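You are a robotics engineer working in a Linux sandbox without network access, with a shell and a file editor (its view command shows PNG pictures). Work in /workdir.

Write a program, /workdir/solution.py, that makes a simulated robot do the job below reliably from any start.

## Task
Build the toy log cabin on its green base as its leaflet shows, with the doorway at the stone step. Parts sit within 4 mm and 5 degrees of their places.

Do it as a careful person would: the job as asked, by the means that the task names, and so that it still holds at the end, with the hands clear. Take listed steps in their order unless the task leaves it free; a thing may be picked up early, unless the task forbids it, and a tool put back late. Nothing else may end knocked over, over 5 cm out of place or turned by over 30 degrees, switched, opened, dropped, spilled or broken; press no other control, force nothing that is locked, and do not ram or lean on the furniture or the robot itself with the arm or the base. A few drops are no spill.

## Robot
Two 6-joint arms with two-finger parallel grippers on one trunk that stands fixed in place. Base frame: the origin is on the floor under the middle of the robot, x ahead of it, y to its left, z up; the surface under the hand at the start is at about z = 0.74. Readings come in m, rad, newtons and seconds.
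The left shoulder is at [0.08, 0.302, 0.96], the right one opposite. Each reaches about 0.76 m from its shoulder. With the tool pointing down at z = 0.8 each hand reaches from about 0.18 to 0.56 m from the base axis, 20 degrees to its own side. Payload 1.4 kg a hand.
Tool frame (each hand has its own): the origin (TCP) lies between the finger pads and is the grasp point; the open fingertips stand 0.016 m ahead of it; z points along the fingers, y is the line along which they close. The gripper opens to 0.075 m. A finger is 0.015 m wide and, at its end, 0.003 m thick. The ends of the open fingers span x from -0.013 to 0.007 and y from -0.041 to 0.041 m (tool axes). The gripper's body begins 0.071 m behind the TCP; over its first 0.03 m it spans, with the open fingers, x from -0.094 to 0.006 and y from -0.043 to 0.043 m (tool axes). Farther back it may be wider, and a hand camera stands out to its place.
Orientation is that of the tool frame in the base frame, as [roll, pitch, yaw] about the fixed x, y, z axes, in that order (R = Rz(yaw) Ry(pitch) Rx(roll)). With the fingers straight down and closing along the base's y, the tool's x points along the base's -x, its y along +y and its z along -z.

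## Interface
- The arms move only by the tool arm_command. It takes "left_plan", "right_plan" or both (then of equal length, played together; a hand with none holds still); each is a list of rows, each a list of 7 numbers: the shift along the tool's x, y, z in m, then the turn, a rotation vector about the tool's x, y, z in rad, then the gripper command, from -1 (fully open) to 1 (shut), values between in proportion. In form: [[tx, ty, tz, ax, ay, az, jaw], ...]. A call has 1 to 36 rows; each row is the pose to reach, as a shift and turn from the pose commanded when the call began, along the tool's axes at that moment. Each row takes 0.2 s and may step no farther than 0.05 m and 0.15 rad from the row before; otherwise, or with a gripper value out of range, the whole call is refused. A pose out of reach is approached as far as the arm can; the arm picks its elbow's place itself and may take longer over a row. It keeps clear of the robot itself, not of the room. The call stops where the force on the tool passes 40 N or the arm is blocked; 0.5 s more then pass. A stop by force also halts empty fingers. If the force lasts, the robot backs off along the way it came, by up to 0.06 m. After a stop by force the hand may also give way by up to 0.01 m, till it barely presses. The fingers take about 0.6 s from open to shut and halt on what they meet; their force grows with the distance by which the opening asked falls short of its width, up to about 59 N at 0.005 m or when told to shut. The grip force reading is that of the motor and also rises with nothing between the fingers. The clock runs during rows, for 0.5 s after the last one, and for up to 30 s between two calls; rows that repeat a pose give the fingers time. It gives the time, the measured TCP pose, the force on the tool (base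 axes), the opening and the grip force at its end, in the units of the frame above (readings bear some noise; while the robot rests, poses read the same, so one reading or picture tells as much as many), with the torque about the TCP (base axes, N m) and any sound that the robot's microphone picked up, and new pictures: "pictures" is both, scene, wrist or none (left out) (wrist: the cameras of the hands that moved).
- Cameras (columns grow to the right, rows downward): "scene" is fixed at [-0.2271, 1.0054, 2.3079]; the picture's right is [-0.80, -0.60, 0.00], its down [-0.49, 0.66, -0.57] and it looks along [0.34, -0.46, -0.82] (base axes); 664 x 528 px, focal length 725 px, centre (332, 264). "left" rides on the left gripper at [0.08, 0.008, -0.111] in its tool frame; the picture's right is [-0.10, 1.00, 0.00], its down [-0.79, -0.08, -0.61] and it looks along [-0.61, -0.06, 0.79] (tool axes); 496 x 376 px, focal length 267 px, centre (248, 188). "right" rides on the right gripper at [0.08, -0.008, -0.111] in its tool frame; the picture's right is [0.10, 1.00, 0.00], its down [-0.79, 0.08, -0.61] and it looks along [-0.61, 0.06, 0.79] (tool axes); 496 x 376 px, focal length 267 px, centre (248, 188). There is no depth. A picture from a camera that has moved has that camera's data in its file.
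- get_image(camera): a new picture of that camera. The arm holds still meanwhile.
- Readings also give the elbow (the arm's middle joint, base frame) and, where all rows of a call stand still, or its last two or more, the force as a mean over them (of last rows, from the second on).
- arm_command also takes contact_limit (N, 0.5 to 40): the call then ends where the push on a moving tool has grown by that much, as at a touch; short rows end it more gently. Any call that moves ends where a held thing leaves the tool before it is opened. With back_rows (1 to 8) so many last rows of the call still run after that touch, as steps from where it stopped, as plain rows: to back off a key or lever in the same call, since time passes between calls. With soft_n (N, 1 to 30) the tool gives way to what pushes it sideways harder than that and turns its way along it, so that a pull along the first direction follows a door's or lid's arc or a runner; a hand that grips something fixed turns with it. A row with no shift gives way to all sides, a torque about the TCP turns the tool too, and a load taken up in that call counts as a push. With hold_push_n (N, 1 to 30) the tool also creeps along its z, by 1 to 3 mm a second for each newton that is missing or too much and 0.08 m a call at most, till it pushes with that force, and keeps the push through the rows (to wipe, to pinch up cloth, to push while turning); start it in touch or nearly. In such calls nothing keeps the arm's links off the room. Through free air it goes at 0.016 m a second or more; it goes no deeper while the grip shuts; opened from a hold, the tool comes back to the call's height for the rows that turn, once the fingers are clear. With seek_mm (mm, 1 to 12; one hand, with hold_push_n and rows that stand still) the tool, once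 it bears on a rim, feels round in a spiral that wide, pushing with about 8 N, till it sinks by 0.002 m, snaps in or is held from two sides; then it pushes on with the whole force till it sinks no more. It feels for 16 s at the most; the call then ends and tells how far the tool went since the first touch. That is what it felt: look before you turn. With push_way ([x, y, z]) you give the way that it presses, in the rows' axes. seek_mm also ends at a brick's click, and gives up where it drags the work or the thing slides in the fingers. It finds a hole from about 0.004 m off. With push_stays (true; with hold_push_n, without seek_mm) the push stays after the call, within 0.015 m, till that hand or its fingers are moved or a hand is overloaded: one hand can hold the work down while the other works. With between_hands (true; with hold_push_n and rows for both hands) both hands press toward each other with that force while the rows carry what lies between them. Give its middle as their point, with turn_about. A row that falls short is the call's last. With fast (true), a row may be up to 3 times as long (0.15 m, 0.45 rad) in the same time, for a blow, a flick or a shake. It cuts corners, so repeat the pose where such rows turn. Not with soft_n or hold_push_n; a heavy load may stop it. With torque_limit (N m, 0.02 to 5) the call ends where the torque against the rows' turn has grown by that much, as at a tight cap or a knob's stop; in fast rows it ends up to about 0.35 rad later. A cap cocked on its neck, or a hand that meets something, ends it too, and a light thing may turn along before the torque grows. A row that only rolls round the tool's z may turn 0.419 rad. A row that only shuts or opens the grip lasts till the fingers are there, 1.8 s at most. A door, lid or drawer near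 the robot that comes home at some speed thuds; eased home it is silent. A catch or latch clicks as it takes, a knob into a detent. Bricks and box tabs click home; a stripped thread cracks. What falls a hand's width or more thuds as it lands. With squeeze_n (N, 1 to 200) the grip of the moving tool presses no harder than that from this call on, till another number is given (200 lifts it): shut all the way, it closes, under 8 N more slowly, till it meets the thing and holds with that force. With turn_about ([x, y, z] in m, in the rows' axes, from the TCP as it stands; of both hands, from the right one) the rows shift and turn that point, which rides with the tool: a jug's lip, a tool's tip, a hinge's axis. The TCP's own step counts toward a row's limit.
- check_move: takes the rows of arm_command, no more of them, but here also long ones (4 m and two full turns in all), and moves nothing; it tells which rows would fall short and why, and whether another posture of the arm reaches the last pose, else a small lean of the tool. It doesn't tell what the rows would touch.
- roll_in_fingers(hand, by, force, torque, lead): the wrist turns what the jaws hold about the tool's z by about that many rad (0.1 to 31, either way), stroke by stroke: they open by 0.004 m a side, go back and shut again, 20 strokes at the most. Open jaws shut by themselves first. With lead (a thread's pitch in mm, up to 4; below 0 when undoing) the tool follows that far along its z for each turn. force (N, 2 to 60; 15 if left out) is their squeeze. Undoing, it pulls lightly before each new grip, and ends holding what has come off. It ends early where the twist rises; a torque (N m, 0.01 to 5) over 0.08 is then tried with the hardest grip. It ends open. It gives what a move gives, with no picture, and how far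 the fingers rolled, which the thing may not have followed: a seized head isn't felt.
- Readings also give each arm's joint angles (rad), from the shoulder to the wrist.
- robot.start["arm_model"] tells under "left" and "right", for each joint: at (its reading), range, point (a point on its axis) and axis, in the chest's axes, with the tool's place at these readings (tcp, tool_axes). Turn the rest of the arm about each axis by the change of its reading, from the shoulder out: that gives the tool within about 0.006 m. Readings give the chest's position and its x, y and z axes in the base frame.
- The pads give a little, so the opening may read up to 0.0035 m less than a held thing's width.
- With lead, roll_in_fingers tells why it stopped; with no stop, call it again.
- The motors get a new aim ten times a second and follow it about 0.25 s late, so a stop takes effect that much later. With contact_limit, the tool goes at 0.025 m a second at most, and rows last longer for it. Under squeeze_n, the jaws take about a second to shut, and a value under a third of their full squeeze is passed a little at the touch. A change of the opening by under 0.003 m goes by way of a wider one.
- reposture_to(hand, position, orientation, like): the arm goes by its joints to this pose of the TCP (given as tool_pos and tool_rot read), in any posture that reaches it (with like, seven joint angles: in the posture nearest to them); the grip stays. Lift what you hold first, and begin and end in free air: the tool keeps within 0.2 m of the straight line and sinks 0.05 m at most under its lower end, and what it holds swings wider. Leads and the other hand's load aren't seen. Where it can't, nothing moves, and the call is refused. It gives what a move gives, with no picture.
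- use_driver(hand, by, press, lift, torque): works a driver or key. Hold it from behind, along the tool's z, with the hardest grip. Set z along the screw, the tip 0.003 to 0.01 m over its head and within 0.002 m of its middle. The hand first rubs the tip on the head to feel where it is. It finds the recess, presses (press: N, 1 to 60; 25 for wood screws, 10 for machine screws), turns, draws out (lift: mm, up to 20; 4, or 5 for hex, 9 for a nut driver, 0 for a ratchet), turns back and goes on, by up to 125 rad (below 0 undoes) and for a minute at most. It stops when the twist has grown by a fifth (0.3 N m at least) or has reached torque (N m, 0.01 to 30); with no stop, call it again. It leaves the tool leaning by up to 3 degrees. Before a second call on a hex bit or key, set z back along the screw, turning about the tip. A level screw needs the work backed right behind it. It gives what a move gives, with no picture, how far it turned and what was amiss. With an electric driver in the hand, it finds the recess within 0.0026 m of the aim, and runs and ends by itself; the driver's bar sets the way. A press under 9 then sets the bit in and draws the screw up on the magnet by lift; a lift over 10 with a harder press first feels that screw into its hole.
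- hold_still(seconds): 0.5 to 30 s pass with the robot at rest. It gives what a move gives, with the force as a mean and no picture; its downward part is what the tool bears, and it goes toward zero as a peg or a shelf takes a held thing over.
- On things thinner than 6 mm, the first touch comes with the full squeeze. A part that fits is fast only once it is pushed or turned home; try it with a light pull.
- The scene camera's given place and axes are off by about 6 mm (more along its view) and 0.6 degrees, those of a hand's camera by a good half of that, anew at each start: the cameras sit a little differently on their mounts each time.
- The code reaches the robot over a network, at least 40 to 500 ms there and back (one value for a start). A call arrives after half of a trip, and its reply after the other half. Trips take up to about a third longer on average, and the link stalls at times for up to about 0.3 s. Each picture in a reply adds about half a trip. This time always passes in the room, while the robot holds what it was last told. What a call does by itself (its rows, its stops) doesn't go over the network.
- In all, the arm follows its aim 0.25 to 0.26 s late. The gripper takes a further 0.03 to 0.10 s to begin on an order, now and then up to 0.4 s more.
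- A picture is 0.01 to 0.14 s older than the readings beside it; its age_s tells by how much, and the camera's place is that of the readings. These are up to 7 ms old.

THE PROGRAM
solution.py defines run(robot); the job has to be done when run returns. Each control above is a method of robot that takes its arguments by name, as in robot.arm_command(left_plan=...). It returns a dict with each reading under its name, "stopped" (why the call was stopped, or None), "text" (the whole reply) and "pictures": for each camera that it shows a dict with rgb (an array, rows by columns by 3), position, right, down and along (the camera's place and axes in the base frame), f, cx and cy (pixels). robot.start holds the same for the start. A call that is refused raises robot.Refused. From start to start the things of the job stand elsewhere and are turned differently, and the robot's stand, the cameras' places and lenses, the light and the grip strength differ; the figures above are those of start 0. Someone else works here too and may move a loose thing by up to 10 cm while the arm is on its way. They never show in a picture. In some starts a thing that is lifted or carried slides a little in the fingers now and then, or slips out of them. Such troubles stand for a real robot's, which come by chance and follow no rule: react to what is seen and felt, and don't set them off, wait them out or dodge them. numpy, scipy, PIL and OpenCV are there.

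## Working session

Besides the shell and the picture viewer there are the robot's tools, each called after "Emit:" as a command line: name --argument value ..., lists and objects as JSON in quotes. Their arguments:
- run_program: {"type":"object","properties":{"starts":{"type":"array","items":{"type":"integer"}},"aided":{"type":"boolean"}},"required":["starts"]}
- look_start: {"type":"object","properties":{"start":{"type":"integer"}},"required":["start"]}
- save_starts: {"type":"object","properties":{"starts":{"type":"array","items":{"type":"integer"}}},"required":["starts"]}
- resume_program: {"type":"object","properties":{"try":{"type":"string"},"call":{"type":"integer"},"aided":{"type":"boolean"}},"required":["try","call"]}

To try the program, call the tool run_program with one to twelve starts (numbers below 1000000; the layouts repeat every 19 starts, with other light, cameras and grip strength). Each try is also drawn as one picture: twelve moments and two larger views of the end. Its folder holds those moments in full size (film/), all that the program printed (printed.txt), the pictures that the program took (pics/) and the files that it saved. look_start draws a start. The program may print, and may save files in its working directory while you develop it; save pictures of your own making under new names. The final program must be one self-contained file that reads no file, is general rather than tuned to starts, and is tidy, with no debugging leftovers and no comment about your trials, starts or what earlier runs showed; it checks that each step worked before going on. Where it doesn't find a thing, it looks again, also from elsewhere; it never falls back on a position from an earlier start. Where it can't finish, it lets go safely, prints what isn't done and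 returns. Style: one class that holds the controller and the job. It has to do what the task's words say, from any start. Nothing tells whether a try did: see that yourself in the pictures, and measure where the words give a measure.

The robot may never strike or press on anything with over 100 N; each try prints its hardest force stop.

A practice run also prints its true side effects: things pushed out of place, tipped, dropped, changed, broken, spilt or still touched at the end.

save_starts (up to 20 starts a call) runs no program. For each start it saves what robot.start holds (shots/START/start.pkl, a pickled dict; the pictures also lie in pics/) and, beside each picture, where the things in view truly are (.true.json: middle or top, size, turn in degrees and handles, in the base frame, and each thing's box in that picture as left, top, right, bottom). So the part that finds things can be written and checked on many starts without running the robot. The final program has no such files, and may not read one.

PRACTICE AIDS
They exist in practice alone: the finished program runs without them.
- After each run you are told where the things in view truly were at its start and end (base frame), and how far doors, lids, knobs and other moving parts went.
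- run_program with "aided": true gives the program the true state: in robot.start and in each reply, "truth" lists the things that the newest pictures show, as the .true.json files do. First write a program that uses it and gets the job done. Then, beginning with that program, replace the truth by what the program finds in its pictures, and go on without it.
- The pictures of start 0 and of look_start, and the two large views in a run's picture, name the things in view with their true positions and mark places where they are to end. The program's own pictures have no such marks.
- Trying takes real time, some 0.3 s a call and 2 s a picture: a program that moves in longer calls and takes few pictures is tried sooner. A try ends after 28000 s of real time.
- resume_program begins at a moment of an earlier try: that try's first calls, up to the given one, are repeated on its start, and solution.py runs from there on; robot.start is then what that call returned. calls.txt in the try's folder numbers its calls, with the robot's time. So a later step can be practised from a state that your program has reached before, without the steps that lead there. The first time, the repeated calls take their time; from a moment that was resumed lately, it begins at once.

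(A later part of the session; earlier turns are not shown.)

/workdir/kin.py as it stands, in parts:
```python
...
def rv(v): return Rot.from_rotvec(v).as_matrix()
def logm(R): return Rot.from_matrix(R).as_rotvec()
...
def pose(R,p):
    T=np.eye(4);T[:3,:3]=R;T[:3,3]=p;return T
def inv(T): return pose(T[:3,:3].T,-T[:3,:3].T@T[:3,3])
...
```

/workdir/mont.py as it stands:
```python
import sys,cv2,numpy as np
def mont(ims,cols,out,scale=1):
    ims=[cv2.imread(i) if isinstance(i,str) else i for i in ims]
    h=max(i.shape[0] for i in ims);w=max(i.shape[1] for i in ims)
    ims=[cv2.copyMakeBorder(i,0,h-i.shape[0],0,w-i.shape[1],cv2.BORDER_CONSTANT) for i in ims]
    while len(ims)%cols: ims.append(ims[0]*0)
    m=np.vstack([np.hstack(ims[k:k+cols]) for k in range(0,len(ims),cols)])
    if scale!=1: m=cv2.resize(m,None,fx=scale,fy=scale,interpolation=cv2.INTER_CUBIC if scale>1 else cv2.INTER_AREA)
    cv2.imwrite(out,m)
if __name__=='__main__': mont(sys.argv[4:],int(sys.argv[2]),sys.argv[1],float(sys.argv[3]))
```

View /workdir/v/a.png

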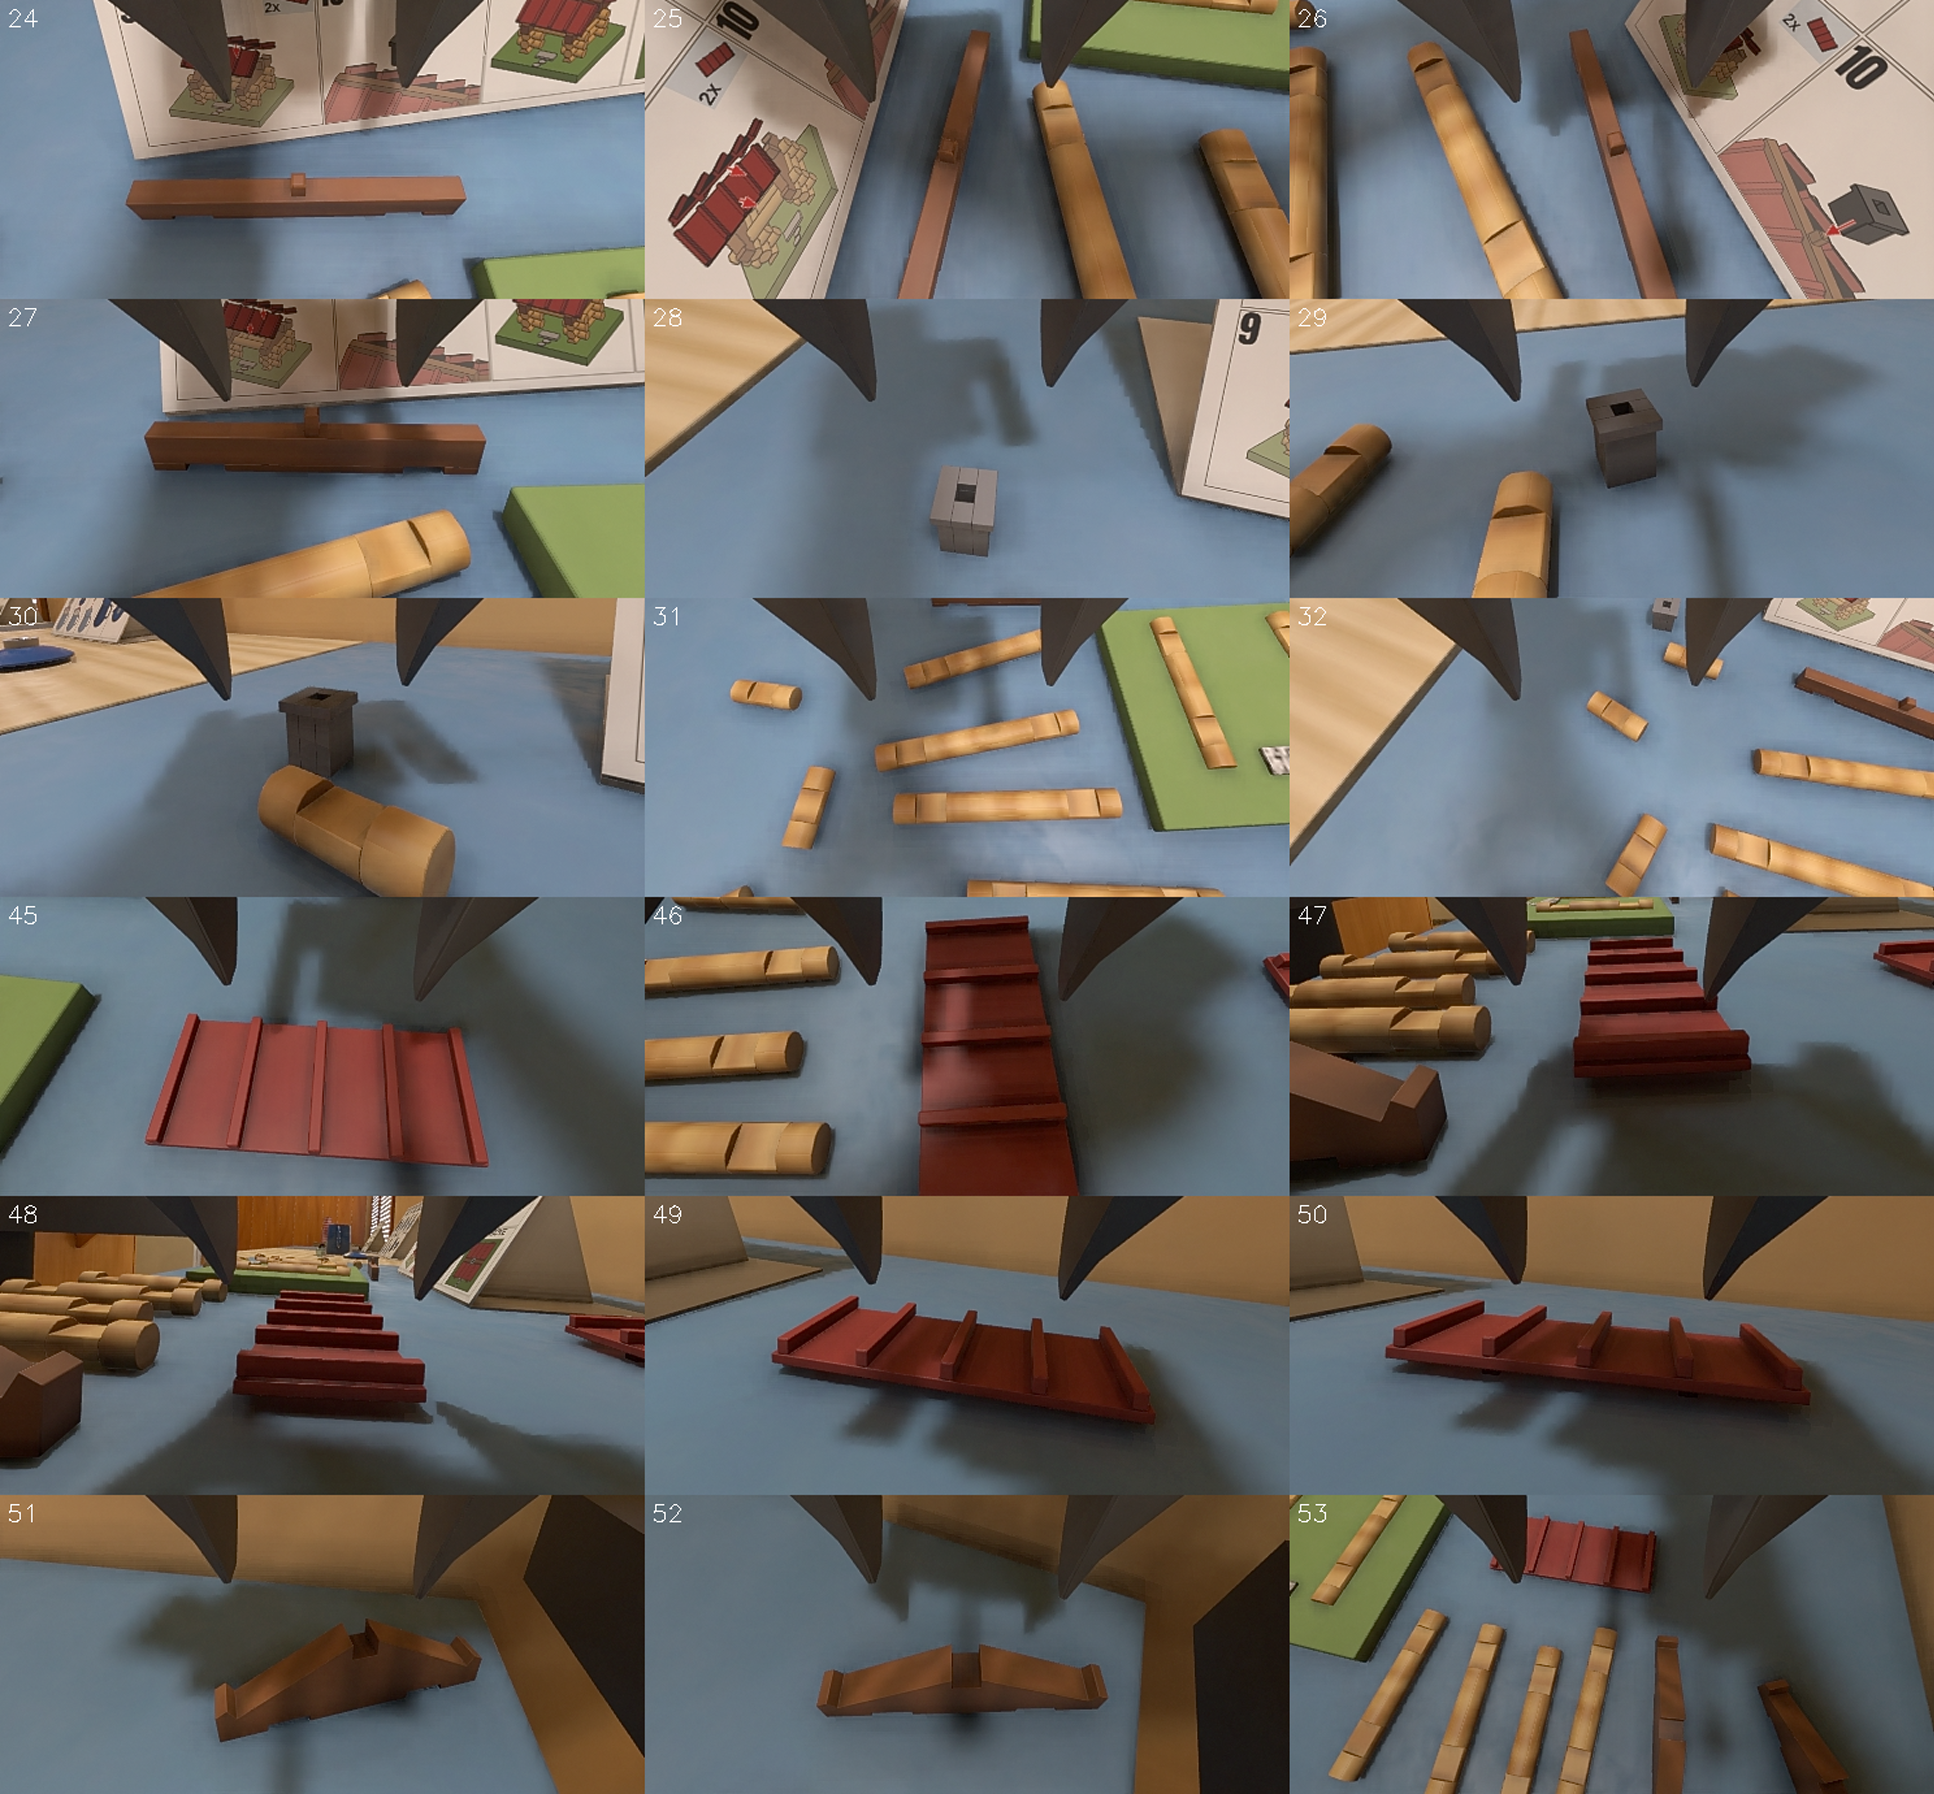

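```bash
cd /workdir; cat > vis0.py <<'EOF'
import numpy as np, cv2
from types import SimpleNamespace as Record
from kin import *
TABLE,GREEN,WOOD,BROWN,RED,GREY,STONE,FINGER=range(8)
def prism(outline,axis,lo,hi,colour,at=(0,0,0)):
    o=np.array(outline,float)
    if (o[:,0]*np.roll(o[:,1],-1)-o[:,1]*np.roll(o[:,0],-1)).sum()<0:o=o[::-1]
    d=np.roll(o,-1,0)-o
    side=np.c_[d[:,1],-d[:,0]]/np.linalg.norm(d,axis=1)[:,None]
    k=len(o); low,high=np.insert(o,axis,lo,1),np.insert(o,axis,hi,1)
    low=(low+at)/1000;high=(high+at)/1000
    side=np.insert(side,axis,0,1); cap=np.tile(np.eye(3)[axis],(k,1))
    normals=np.vstack([side,-cap[:1],cap[:1]]); on=np.vstack([low,low[:1],high[:1]])
    edges=np.stack([np.vstack([low,low,high]),np.vstack([high,np.roll(low,-1,0),np.roll(high,-1,0)]),np.vstack([side]*3),np.vstack([np.roll(side,1,0),-cap,cap])],1)
    return Record(corners=np.vstack([low,high]),normals=normals,offsets=(normals*on).sum(1),edges=edges,colour=colour)
def box(x,y,z,colour): return prism([(x[0],y[0]),(x[1],y[0]),(x[1],y[1]),(x[0],y[1])],2,z[0],z[1],colour)
def pm(v): return (-v,v)
def section(r,lo,hi,n):
    a=np.linspace(np.arcsin(lo/r),np.arcsin(hi/r),n)
    h=np.c_[r*np.cos(a),r*np.sin(a)]
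    return np.vstack([h,h[::-1]*[-1,1]])
def log(P,half,notches,axis=0,at=(0,0,0),low=None):
    cuts=[-half]+[c+s*P['nw'] for c in notches for s in (-1,1)]+[half]
    out=[]
    for i,(a,b) in enumerate(zip(cuts,cuts[1:])):
        h=P['nz'] if i%2 else P['lh']
        out.append(prism(section(P['r'],-h if low is None else low,h,5 if i%2 else 9),axis,a,b,WOOD,at))
    return out
P0=dict(r=10.5,lh=9.5,nz=4.75,nw=12,X=55,Y=40,ll=82,lm=67,ls=27,bt=18,by=0,sz=22.5,sx=22,sy0=-74,sy1=-54,sh=4,
  gt=9,gn=12,gd=4.75,gs=7.5,gf=41,gh=50,gx=66,gz=18,glx=69,glz=24,gez=20,
  rl=82,rw=6,rh=18,rn=10.5,rd=4,pw=3.5,ph=10, cw=11,cc=14,ch=30,ct=4,co=4.5,
  fz0=6,fz1=10,fz2=19,fr=2.5,fp=39,fe=78,fw=33.5,fcx=40,fcw=3,fcy=28)
def shapes(P):
    S={}
    S['long']=log(P,P['ll'],pm(P['X']));S['medium']=log(P,P['lm'],pm(P['Y']));S['short']=log(P,P['ls'],[0])
    S['base']=[box(pm(110),pm(95),(0,P['bt']),GREEN),box(pm(P['sx']),(P['sy0'],P['sy1']),(P['bt'],P['bt']+P['sh']),STONE)]
    for s in (-1,1): S['base']+=log(P,P['lm'],pm(P['Y']),1,(s*P['X'],P['by'],P['sz']),max(P['bt']-P['sz'],-9))
    g=[box(pm(P['gs']),pm(P['gt']),(P['gd'],P['gf']),BROWN),box(pm(P['Y']-P['gn']),pm(P['gt']),(0,P['gd']),BROWN)]
    for s in (-1,1):
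        m=np.array([s,1])
        for o in ([(P['gs'],P['gd']),(P['gx'],P['gd']),(P['gx'],P['gz']),(P['gs'],P['gh'])],[(P['gx'],P['gd']),(76,P['gd']),(76,P['gez']),(P['glx'],P['glz']),(P['gx'],P['gz'])],[(P['Y']+P['gn'],0),(76,0),(76,P['gd']),(P['Y']+P['gn'],P['gd'])]):
            g.append(prism(np.array(o)*m,1,-P['gt'],P['gt'],BROWN))
    S['gable']=g
    S['ridge']=[box(pm(P['rl']),pm(P['rw']),(P['rd'],P['rh']),BROWN),box(pm(P['pw']),pm(P['pw']),(P['rh'],P['rh']+P['ph']),BROWN)]+[box(x,pm(P['rw']),(0,P['rd']),BROWN) for x in [(-P['rl'],-P['X']-P['rn']),pm(P['X']-P['rn']),(P['X']+P['rn'],P['rl'])]]
    c=[box(pm(P['cw']),pm(P['cw']),(0,P['ch']-P['ct']),GREY)];z=(P['ch']-P['ct'],P['ch'])
    for s in (-1,1): c+=[box((s*P['co'],s*P['cc']),pm(P['cc']),z,GREY),box(pm(P['co']),(s*P['co'],s*P['cc']),z,GREY)]
    S['chimney']=c
    S['roof']=[box(pm(82),pm(P['fw']),(P['fz0'],P['fz1']),RED)]+[box((x-P['fr'],x+P['fr']),pm(P['fw']),(P['fz1'],P['fz2']),RED) for x in (-P['fe'],-P['fp'],0,P['fp'],P['fe'])]+[box((x-P['fcw'],x+P['fcw']),pm(P['fcy']),(0,P['fz0']),RED) for x in pm(P['fcx'])]
    return {k:Record(pieces=v,edges=np.vstack([p.edges for p in v]),corners=np.vstack([p.corners for p in v])) for k,v in S.items()}
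def apply(T,p): return p@T[:3,:3].T+T[:3,3]
def project(K,p): return p[...,:2]/np.maximum(p[...,2:],1e-3)*K[0]+K[1:]
def cast(K,items,uv):
    """items: (shape, pose in camera). Returns depth, item, colour, normal"""
    rays=np.c_[(uv-K[1:])/K[0],np.ones(len(uv))]
    depth=np.full(len(uv),9.);who=np.full(len(uv),-1);col=np.zeros(len(uv),int);nor=np.zeros((len(uv),3))
    for i,(sh,T) in enumerate(items):
        c=apply(T,sh.corners)
        if c[:,2].max()<.02: continue
        p=project(K,c); near=np.flatnonzero(((uv>=p.min(0))&(uv<=p.max(0))).all(1))
        if not len(near):continue
        eye=-T[:3,:3].T@T[:3,3]; u=uv[near]
        for pc in sh.pieces:
            p=project(K,apply(T,pc.corners)); k=near[((u>=p.min(0))&(u<=p.max(0))).all(1)]
            if not len(k):continue
            n=pc.normals@T[:3,:3].T; den=rays[k]@n.T; t=(pc.offsets-pc.normals@eye)/np.where(np.abs(den)<1e-9,1e-9,den)
            tin=np.where(den<0,t,-9); f=tin.argmax(1); tin=tin.max(1)
            hit=(tin<np.where(den>=0,t,9).min(1))&(tin>.01)&(tin<depth[k]); k=k[hit]
            depth[k]=tin[hit];who[k]=i;col[k]=pc.colour;nor[k]=n[f[hit]]
    return depth,who,col,nor
def outline(K,items,size,spacing=3.,only=None):
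    out=[]
    for i,(sh,T) in enumerate(items):
        if only is not None and i not in only: continue
        E=sh.edges; eye=-T[:3,:3].T@T[:3,3]; v=eye-E[:,0]
        f1,f2=(v*E[:,2]).sum(1)>0,(v*E[:,3]).sum(1)>0
        a,b=apply(T,E[:,0]),apply(T,E[:,1])
        e=np.flatnonzero(((f1!=f2)|(f1&f2&((E[:,2]*E[:,3]).sum(1)<.7)))&(np.maximum(a[:,2],b[:,2])>.03))
        L=np.linalg.norm(a[e]-b[e],axis=1)*K[0]/np.maximum((a[e,2]+b[e,2])/2,.05)/spacing
        n=(L+(e*.618)%1).astype(int); idx=np.repeat(e,n)
        t=(np.arange(n.sum())-np.repeat(n.cumsum()-n,n)+.5)/np.repeat(n,n)
        p=a[idx]+t[:,None]*(b-a)[idx]; uv=project(K,p); d=project(K,p+.01*(b-a)[idx])-uv
        ok=(p[:,2]>.03)&(uv>3).all(1)&(uv<np.array(size)-4).all(1)&(np.linalg.norm(d,axis=1)>.004*np.linalg.norm((b-a)[idx],axis=1)*K[0]/np.maximum(p[:,2],.01))
        d=d[ok]/np.linalg.norm(d[ok],axis=1)[:,None]
        out.append((np.full(ok.sum(),i),idx[ok],t[ok],p[ok],uv[ok],np.c_[-d[:,1],d[:,0]]))
    item,edge,t,p,uv,n=[np.concatenate(x) for x in zip(*out)]
    N=len(uv)
    depth,who,col,nor=[x.reshape(4,N,*x.shape[1:]) for x in cast(K,items,np.vstack([uv-.15*n,uv+.15*n,uv-1.8*n,uv+1.8*n]))]
    seen=(depth[:2].min(0)>p[:,2]-.0012)&(who[:2]==item).any(0)
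    step=(col[0]!=col[1])|(who[0]!=who[1])|(np.abs(depth[0]-depth[1])>.003)|((nor[0]*nor[1]).sum(1)<.7)
    clean=(col[0]==col[2])&(col[1]==col[3])&((col[0]!=col[1])|(((nor[0]*nor[2]).sum(1)>.7)&((nor[1]*nor[3]).sum(1)>.7)))
    ok=seen&step&clean
    return Record(item=item[ok],edge=edge[ok],t=t[ok],uv=uv[ok],n=n[ok],before=col[0][ok],after=col[1][ok])
def chroma(rgb):
    l=np.log(rgb+5); return np.stack([l[...,0]-l[...,1],l[...,1]-l[...,2],np.log(rgb.mean(-1)+12)],-1)
def classify(rgb):
    c=chroma(cv2.GaussianBlur(rgb,(0,0),.7)); a,b=c[...,0],c[...,1]; v=rgb.max(-1)
    L=np.full(a.shape,GREY,np.uint8)
    L[(a<.0+.15*b)]=TABLE
    L[(b-1.5*a>.52)&(b>.35)]=GREEN
    L[(a>.24)&(b>.33)&(v>45)]=WOOD
    L[(a>.36)&(b<1.6*a-.2)&(v>35)]=BROWN
    L[(a>.5)&(b<.8*a-.2)&(v>30)]=RED
    return L
# direction in (a,b) that tells two colours apart
CEN=np.array([(-.15,0),(-.05,.7),(.45,.75),(.58,.6),(1.,.25),(.1,.15),(.1,.2),(.15,.2)])
def measure(rgb,E,reach):
    s=np.arange(-reach-2.5,reach+2.51,.5,dtype=np.float32); tang=E.n[:,::-1]*[1,-1]; prof=0
    for o in (-1,0,1):
        q=((E.uv+o*tang)[:,None]+s[None,:,None]*E.n[:,None]-.5).astype(np.float32)
        prof=prof+cv2.remap(rgb,q[...,0],q[...,1],cv2.INTER_LINEAR,borderMode=cv2.BORDER_REPLICATE)/3
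    C=chroma(prof); w=CEN[E.after]-CEN[E.before]; gap=np.linalg.norm(w,axis=1)
    byc=gap>.45
    w=w*np.where(np.abs(w[:,:1])>.4,[1,.15],[1,1]); w=w-np.where(np.abs(w[:,:1])<.4,np.c_[w[:,1],0*gap],0)*byc[:,None]; w/=np.maximum(np.linalg.norm(w,axis=1),1e-6)[:,None]
    D=C[:,4:]-C[:,:-4]; sm=s[2:-2]
    g=np.where(byc[:,None],(D[...,:2]*w[:,None]).sum(-1),np.linalg.norm(D,axis=-1))
    peak=np.zeros_like(g,bool); peak[:,1:-1]=(g[:,1:-1]>=g[:,2:])&(g[:,1:-1]>g[:,:-2]); peak&=np.abs(sm)<=reach
    sc=np.where(peak,np.minimum(g,.4)*np.exp(-(sm/reach)**2),0); k=sc.argmax(1); r=np.arange(len(k)); strength=g[r,k]*peak[r,k]
    k=np.clip(k+2,3,len(s)-4)
    win=prof[r[:,None],k[:,None]+np.arange(-3,4)]; A,B=win[:,0],win[:,-1]; d=B-A
    mid=chroma((A+B)/2)[:,None,:2]
    f=np.where(byc[:,None],((chroma(win)[...,:2]-mid)*w[:,None]).sum(-1),((win-(A+B)[:,None]/2)*d[:,None]).sum(-1))
    up=(f[:,:-1]<=0)&(f[:,1:]>0); j=np.where(up,np.abs(np.arange(6)-2.5),9).argmin(1)
    off=s[k]+.5*(j-3+f[r,j]/np.minimum(f[r,j]-f[r,j+1],-1e-9))
    ok=up.any(1)&(strength>.09)
    return off,ok*np.minimum(strength/.25,1)*np.where(byc,1,.6)
def skew(p):
    z=0*p[:,0]; return np.stack([np.c_[z,-p[:,2],p[:,1]],np.c_[p[:,2],z,-p[:,0]],np.c_[-p[:,1],p[:,0],z]],1)
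def twist(d): return pose(rv(d[3:]),d[:3])
def draw(rgb,E,off=None,w=None,s=3):
    im=cv2.resize(np.clip((rgb[...,::-1]/255)**.8*255,0,255).astype(np.uint8),None,fx=s,fy=s,interpolation=cv2.INTER_CUBIC)
    for i,u in enumerate(E.uv):
        c=(0,255,0) if w is None or (w[i]>0 and abs(off[i])<.6) else (0,255,255) if w[i]>0 else (255,0,255)
        cv2.circle(im,(int(u[0]*s*8-4),int(u[1]*s*8-4)),8,c,-1,cv2.LINE_AA,3)
    return im
EOF
cat > cal0.py <<'EOF'
from vis0 import *
import pickle,sys
from mont import mont
np.set_printoptions(precision=2,suppress=True,linewidth=170)
NAME={'cabin base':'base','short log':'short','long log':'long','medium log':'medium','gable':'gable','roof panel':'roof'}
def flat(x,y,yaw,z): return pose(rv([0,0,np.radians(yaw)]),[x,y,z])
def things(truth):
    return [[NAME[t['name']],flat(*t['centre'][:2],t['yaw']+(90 if t['name']=='gable' else 0),.7495 if 'log' in t['name'] else .74)] for t in truth if t['name'] in NAME]
def campose(p): return pose(Rot.from_matrix(np.array([p['right'],p['down'],p['along']]).T).as_matrix(),p['position'])
def fingermask(rgb,h,width):
    v=cv2.GaussianBlur(rgb,(0,0),1); m=np.zeros(rgb.shape[:2],np.uint8); d=(0.075-width)*900
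    cv2.fillPoly(m,[np.int32([[195+d,140],[165+d,140],[0,300],[0,376],[496,376],[496,300],[335-d,140],[305-d,140],[305-d,280],[195+d,280]])],1); return m>0
def coarse(S,objs,C,K,rgb,mask):
    L=classify(rgb)[2::4,2::4]; obs=np.stack([L==GREEN,(L==WOOD)|(L==BROWN),L==RED,L==TABLE],-1).astype(np.float32)*~mask[2::4,2::4,None]
    g=np.stack(np.meshgrid(np.arange(-48+2.5,496+48,4),np.arange(-48+2.5,376+48,4)),-1); best=None
    for rz in (-.06,-.03,0,.03,.06):
        C2=C@twist([0,0,0,0,0,rz]); col=cast(K,[(S[k],inv(C2)@T) for k,T in objs],g.reshape(-1,2))[2].reshape(g.shape[:2])
        pr=np.stack([col==GREEN,(col==WOOD)|(col==BROWN),col==RED,-1.*(col!=TABLE)],-1).astype(np.float32)
        r=cv2.matchTemplate(pr,obs,cv2.TM_CCORR); _,v,_,loc=cv2.minMaxLoc(r)
        if best is None or v>best[0]: best=(v,C2@twist([0,0,0,-(loc[1]*4-48)/K[0]*.85,(loc[0]*4-48)/K[0]*.85,0]))
    return best[1]
def points(S,objs,E):
    p=np.zeros((len(E.t),3))
    for i in np.unique(E.item):
        m=E.item==i; e=S[objs[i][0]].edges[E.edge[m]]; p[m]=e[:,0]+E.t[m,None]*(e[:,1]-e[:,0])
    return p
def resid(objs,C,K,E,p):
    Ts=np.array([inv(C)@T for k,T in objs])[E.item]; pc=np.einsum('nij,nj->ni',Ts[:,:3,:3],p)+Ts[:,:3,3]
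    r=((project(K,pc)-E.uv)*E.n).sum(1)-E.off
    g=np.c_[E.n,-(E.n*pc[:,:2]).sum(1)/pc[:,2]]*K[0]/pc[:,2:]
    go=np.einsum('ni,nij->nj',g,Ts[:,:3,:3])
    return r,-np.c_[g,np.cross(pc,g)],np.c_[go,np.cross(p,go)],go
def observe(S,objs,v,K,reach):
    E=outline(K,[(S[k],inv(v.C)@T) for k,T in objs],(496,376)); E.off,E.w=measure(v.rgb,E,reach); E.w=E.w*~v.mask[E.uv[:,1].astype(int),E.uv[:,0].astype(int)]; return E
def fitcam(S,objs,v,K,reaches):
    for reach in reaches:
        E=observe(S,objs,v,K,reach); p=points(S,objs,E)
        for it in range(4):
            r,Jc,_,_=resid(objs,v.C,K,E,p); w=E.w/(1+(r/(reach/5))**2)
            v.C=v.C@twist(np.linalg.solve(Jc.T@(Jc*w[:,None])+np.diag([1e4]*3+[1e3]*3),-Jc.T@(w*r)))
    v.E=E
def bundle(P,objs,V,K,free,reach,prior,fitf=False):
    S=shapes(P); nv,no=len(V),len(objs); n=6*nv+3*no+len(free)+1
    for v in V: v.E=observe(S,objs,v,K,reach)
    for it in range(3):
        S=shapes(P); Sd=[shapes({**P,k:P[k]+.01}) for k in free]; H=np.zeros((n,n));b=np.zeros(n); rs=[]
        for i,v in enumerate(V):
            E=v.E;p=points(S,objs,E); r,Jc,Jo,go=resid(objs,v.C,K,E,p); w=E.w/(1+(r/(reach/4))**2)**2/.25/4
            Jm=np.zeros((len(r),n)); Jm[:,6*i:6*i+6]=Jc
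            for a,c in enumerate((0,1,5)): Jm[np.arange(len(r)),6*nv+3*E.item+a]=Jo[:,c]
            for a,s in enumerate(Sd): Jm[:,6*nv+3*no+a]=((points(s,objs,E)-p)*go).sum(1)/.01
            Jm[:,-1]=((E.uv-K[1:])*E.n).sum(1)/K[0]
            u=np.flatnonzero(np.abs(Jm).sum(0)); Ju=Jm[:,u]; H[np.ix_(u,u)]+=Ju.T@(Ju*w[:,None]); b[u]-=Ju.T@(w*r); rs.append(r[E.w>0]); v.r=r
        H+=np.diag([1e4,1e4,1e4,1e3,1e3,1e3]*nv+[1e4,1e4,1e2]*no+[.3]*len(free)+[.01 if fitf else 1e9])
        for j,T in enumerate(prior):
            D=inv(objs[j][1])@T; W=np.array([4e6,4e6,4e4]); k=6*nv+3*j+np.arange(3); H[k,k]+=W; b[k]+=W*[D[0,3],D[1,3],logm(D[:3,:3])[2]]
        d=np.linalg.solve(H,b)
        for i,v in enumerate(V): v.C=v.C@twist(d[6*i:6*i+6])
        for j,o in enumerate(objs): e=d[6*nv+3*j:][:3]; o[1]=o[1]@twist([e[0],e[1],0,0,0,e[2]])
        for a,k in enumerate(free): P[k]+=d[6*nv+3*no+a]
        K[0]+=d[-1]
    print('median res',np.median(np.abs(np.concatenate(rs))),'f',K[0])
    return np.sqrt(np.diag(np.linalg.inv(H)))[6*nv+3*no:]
def load(run):
    V=[]
    for i,l in enumerate(pickle.load(open(run+'/log.pkl','rb'))):
        r=l['reply'];h=l['hand']
        if r['pictures']:
            p=r['pictures'][h]; rgb=p['rgb'].astype(np.float32)
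            V.append(Record(i=i,h=h,tag=l['tag'],rgb=rgb,C0=campose(p),C=campose(p),mask=fingermask(rgb,h,r[h+'_width']),reply=r,qc=l.get('qc'),cmd=l['cmd']))
    return V
if __name__=='__main__':
    V=load('runs/006_start9'); P=dict(P0); S=shapes(P); K=np.array([267.3,248,188])
    objs=things(V[0].reply['truth']); prior=[o[1].copy() for o in objs]; print([o[0] for o in objs])
    ims=[]
    for v in V:
        if v.tag=='parts':continue
        v.C=coarse(S,objs,v.C,K,v.rgb,v.mask); fitcam(S,objs,v,K,[14,10,6,4,2.5]); D=inv(v.C0)@v.C
        print(v.i,v.h,v.tag,(v.C[:3,3]-v.C0[:3,3])*1000,np.degrees(logm(v.C[:3,:3]@v.C0[:3,:3].T)),(v.E.w>0).sum(),np.median(np.abs(v.E.off[v.E.w>0])).round(2))
        ims.append(draw(v.rgb,v.E,v.E.off,v.E.w,2))
    mont([ims[6],ims[8],ims[-1],ims[-3]],2,'v/a.png')
    pickle.dump([v.C for v in V],open('c9.pkl','wb'))
EOF
time python3 cal0.py
```

```text
['base', 'short', 'short', 'long', 'medium', 'medium', 'short', 'short', 'long', 'medium', 'medium', 'long', 'long', 'gable', 'roof', 'gable']
1 left jaw [-11.42  -4.02  -2.45] [-1.98 -2.66  0.79] 755 0.34
2 left jaw [-11.79  -4.01  -2.6 ] [-2.01 -2.72  0.81] 769 0.35
3 left jaw [-12.25  -3.98  -2.58] [-2.01 -2.75  0.87] 757 0.34
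4 left jaw [-12.91  -3.77  -2.85] [-2.04 -2.86  0.83] 743 0.34
5 left jaw [-12.74  -3.76  -2.94] [-2.07 -2.9   0.83] 753 0.34
6 left jaw [-11.58  -4.08  -2.25] [-1.94 -2.58  0.8 ] 750 0.34
7 left base [-11.08  -1.16   1.09] [-1.61 -1.48  0.62] 639 0.34
8 left base [-6.92  1.94  0.21] [-1.76 -0.92  2.09] 495 0.43
9 left base [-9.98  2.95  2.07] [-2.4  -1.41  1.48] 631 0.2
10 left base [-6.96  1.62  0.02] [-0.95 -2.72 -0.62] 720 0.55
11 left base [-10.04  -1.73  -1.07] [-2.46 -2.53 -0.75] 937 0.43
12 left base [-4.19 -6.52  4.5 ] [-1.74 -1.78 -0.46] 606 0.33
13 left base [ -4.06 -10.85   0.82] [-2.45 -2.35  1.44] 871 0.35
14 left base [-13.06  -5.68   1.45] [-1.61 -1.31  0.92] 893 0.47
15 left base [-8.65 -5.36 -4.41] [-2.95 -3.53  0.37] 668 0.4
16 left small [-10.11  -4.5   -2.19] [-1.96 -2.54  0.49] 643 0.37
17 left small [-10.29  -2.67  -1.9 ] [-2.19 -1.82  0.67] 698 0.33
18 left small [-10.49  -3.85  -1.21] [-1.98 -1.92  0.04] 628 0.32
19 left small [-10.56  -4.7   -2.17] [-2.15 -2.2   0.24] 663 0.36
20 left small [-10.24  -2.93  -1.84] [-1.78 -2.24  0.85] 755 0.4
21 left small [-10.93  -3.24  -1.21] [-1.69 -1.92  0.33] 728 0.43
22 left small [-9.9  -1.98 -1.75] [-1.92 -2.14  0.38] 752 0.35
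23 left small [-10.77  -3.05  -1.7 ] [-1.87 -2.08  0.18] 747 0.34
34 right jaw [ 1.35  1.42 -5.83] [-0.84  0.68 -0.63] 552 0.38
35 right jaw [ 1.96  2.19 -6.56] [-0.88  0.74 -0.6 ] 554 0.38
36 right jaw [ 2.04  2.19 -6.65] [-0.87  0.77 -0.54] 566 0.42
37 right jaw [ 2.77  2.22 -6.29] [-0.88  0.89 -0.53] 539 0.46
38 right jaw [ 2.42  2.29 -6.49] [-0.87  0.81 -0.55] 561 0.42
39 right jaw [ 1.45  1.95 -5.95] [-0.76  0.66 -0.61] 534 0.38
40 right base [ 2.28  1.56 -4.11] [-0.59  0.36 -0.85] 718 0.37
41 right base [-0.12 -0.96 -9.19] [-0.81  0.73 -1.27] 498 0.43
42 right base [ 1.48 -1.31 -8.58] [-1.01  0.25  0.54] 758 0.33
43 right base [-23.24   1.64 -16.81] [-1.95 -4.21 -0.56] 513 0.68
44 right base [ 0.01  2.03 -5.02] [-1.19  1.45 -2.27] 665 0.39
real	0m23.559s
user	0m22.335s
sys	0m1.255s
```

View /workdir/v/a.png

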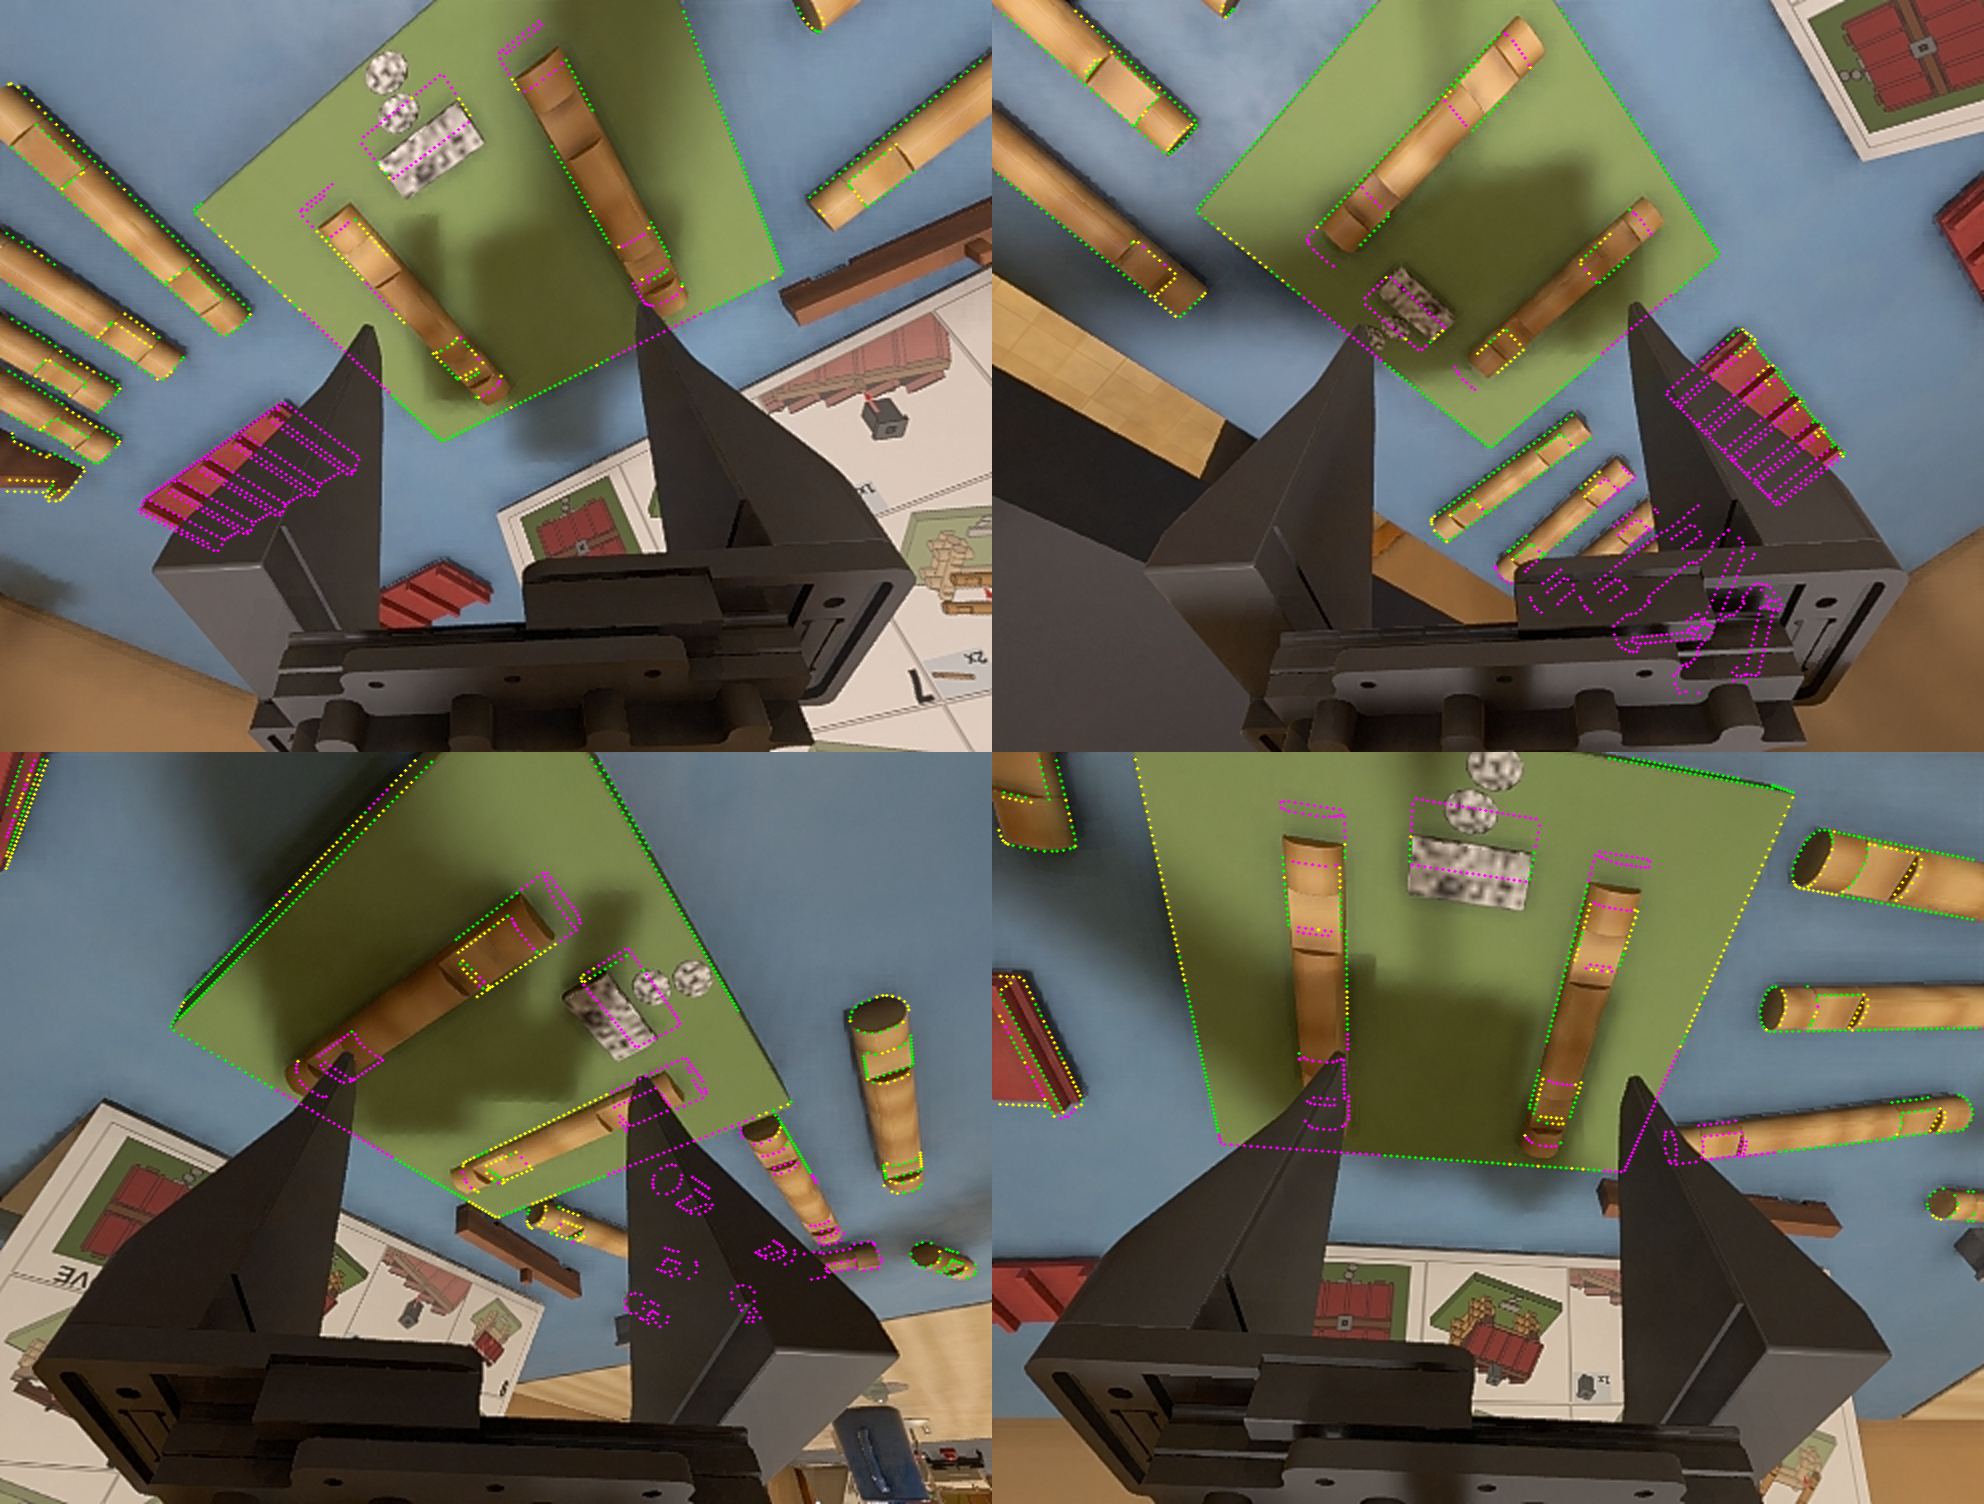

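```bash
cd /workdir; cat > cal1.py <<'EOF'
from cal0 import *
V=load('runs/006_start9'); P=dict(P0,by=10,sy0=-62,sy1=-42); S=shapes(P); K=np.array([267.3,248,188])
objs=things(V[0].reply['truth']); prior=[o[1].copy() for o in objs]
VI={v.i:v for v in V}
def back(v,u,z):
    d=v.C[:3,:3]@np.r_[(np.array(u)-K[1:])/K[0],1]; return v.C[:3,3]+d*(z-v.C[2,3])/d[2]
def un(x,y,c,r): return (496-(x-645*c)/1.3,230-(y-299*r)/1.3)
for v in V:
    if v.h=='left': v.C=pose(rv(np.radians([-1.9,-2,.4]))@v.C0[:3,:3],v.C0[:3,3]+[-.009,-.003,-.001])
    else: v.C=pose(rv(np.radians([-.9,.7,-.6]))@v.C0[:3,:3],v.C0[:3,3]+[.001,.001,-.006])
    if v.i not in (28,49,50,27,29,30,47,48,51):
        if v.i!=43: v.C=coarse(S,objs,v.C,K,v.rgb,v.mask)
        fitcam(S,objs,v,K,[14,10,6,4,2.5])
ch=back(VI[32],(208,225),.77); a=back(VI[25],un(981,33,1,0),.758); b=back(VI[25],un(949,143,1,0),.768); print(ch,a,b)
objs.append(['ridge',flat(*b[:2],np.degrees(np.arctan2(*(a-b)[1::-1])),.74)]); objs.append(['chimney',flat(*ch[:2],10,.74)])
a=back(VI[50],un(1386,1348,2,4),.75);b=back(VI[50],un(1809,1392,2,4),.75); print(a,b,np.linalg.norm(a-b))
yaw=np.arctan2(*(a-b)[1::-1]); c=(a+b)/2+.0335*np.array([np.sin(yaw),-np.cos(yaw),0]); objs.append(['roof',flat(*c[:2],np.degrees(yaw),.74)])
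def fitobj(j,views,reaches):
    for reach in reaches:
        H=np.diag([1e4,1e4,10.]);g=np.zeros(3)
        for v in views:
            E=observe(S,objs,v,K,reach); r,_,Jo,_=resid(objs,v.C,K,E,points(S,objs,E)); w=E.w*(E.item==j)/(1+(r/reach*3)**2); Jo=Jo[:,[0,1,5]]; H+=Jo.T@(Jo*w[:,None]); g-=Jo.T@(w*r)
        e=np.linalg.solve(H,g); objs[j][1]=objs[j][1]@twist([e[0],e[1],0,0,0,e[2]])
fitobj(16,[VI[i] for i in (25,26,7,32)],[8,6,4,4,3]); fitobj(18,[VI[i] for i in (7,46,1)],[14,12,10,8,6,4,4,3]); 
# chimney yaw from view 28
a,b=back(VI[28],un(930,522,1,1),.77),back(VI[28],un(993,527,1,1),.77); objs[17][1][:3,:3]=rv([0,0,np.arctan2(*(a-b)[1::-1])]); print(np.linalg.norm(a-b))
fitobj(17,[VI[32]],[5,4,3,3])
for i,u,pt in [(28,un(966,492,1,1),objs[17][1][:3,3]+[0,0,.03]),(29,un(1624,408,2,1),objs[17][1][:3,3]+[0,0,.03]),(30,un(319,697,0,2),objs[17][1][:3,3]+[0,0,.03]),(49,un(973,1313,1,4),apply(objs[18][1],np.array([0,-.0335,.019]))),(50,un(1607,1314,2,4),apply(objs[18][1],np.array([0,-.0335,.019])))]:
    v=VI[i]; pc=apply(inv(v.C),pt); v.C=v.C@twist([*(pc[:2]-(np.array(u)-K[1:])/K[0]*pc[2]),0,0,0,0])
for i in (27,28,29,30,47,48,49,50,51): fitcam(S,objs,VI[i],K,[12,8,6,4,3,3])
V=[v for v in V if v.tag!='small' or v.i<19]; V=[v for v in V if v.tag!='jaw' or v.i in (1,34)]
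free=[k for k in P if k not in ('fcx','fcw','fcy','X','Y','ll','lm','ls','lh')]
for reach in (6,5,4,3,3,2,2): sd=bundle(P,objs,V,K,free,reach,prior)
print({k:(round(float(P[k]),2),round(float(s),2)) for k,s in zip(free,sd)})
pickle.dump((P,objs,V,prior),open('b9.pkl','wb'))
def cr(i,x,y,w,h,s=4):
    v=VI[i]; return cv2.rotate(draw(v.rgb,v.E,v.E.off,v.E.w,s)[y*s:(y+h)*s,x*s:(x+w)*s],cv2.ROTATE_180)
mont([cr(27,110,50,290,110,3),cr(28,200,20,200,90),cr(50,80,50,345,100,3),cr(51,110,30,230,110),cr(29,190,70,200,100),cr(48,160,50,250,110)],2,'v/a.png')
EOF
time python3 cal1.py
```

```text
[0.52 0.53 0.77] [0.49 0.22 0.76] [0.49 0.3  0.77]
[ 0.59 -0.1   0.75] [ 0.61 -0.26  0.75] 0.1607260747896667
0.02282168336145077
median res 0.30836521679801054 f 267.29999994908525
median res 0.2817445794510923 f 267.29999992204006
median res 0.2605052965093189 f 267.29999991350064
median res 0.24459668552750485 f 267.29999991203846
median res 0.2404154131501897 f 267.29999990776776
median res 0.2238420002676716 f 267.29999990845573
median res 0.22188939155224013 f 267.2999999100318
{'r': (10.45, 0.02), 'nz': (4.59, 0.04), 'nw': (11.16, 0.04), 'bt': (19.76, 0.08), 'by': (9.92, 0.06), 'sz': (21.47, 0.11), 'sx': (21.49, 0.08), 'sy0': (-63.11, 0.08), 'sy1': (-44.27, 0.08), 'sh': (5.83, 0.2), 'gt': (8.89, 0.05), 'gn': (11.34, 0.29), 'gd': (3.98, 0.24), 'gs': (6.84, 0.13), 'gf': (38.99, 0.4), 'gh': (48.96, 0.34), 'gx': (66.78, 0.24), 'gz': (14.35, 0.25), 'glx': (69.98, 0.17), 'glz': (21.54, 0.22), 'gez': (18.59, 0.24), 'rl': (81.38, 0.13), 'rw': (5.93, 0.03), 'rh': (21.51, 0.09), 'rn': (10.35, 0.17), 'rd': (4.2, 0.16), 'pw': (3.34, 0.09), 'ph': (11.72, 0.22), 'cw': (10.9, 0.08), 'cc': (12.85, 0.1), 'ch': (30.51, 0.2), 'ct': (4.65, 0.28), 'co': (4.21, 0.15), 'fz0': (5.26, 0.14), 'fz1': (10.05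, 0.13), 'fz2': (17.38, 0.13), 'fr': (2.7, 0.03), 'fp': (37.99, 0.06), 'fe': (76.01, 0.08), 'fw': (33.31, 0.05)}
real	1m27.932s
user	1m51.498s
sys	0m1.222s
```

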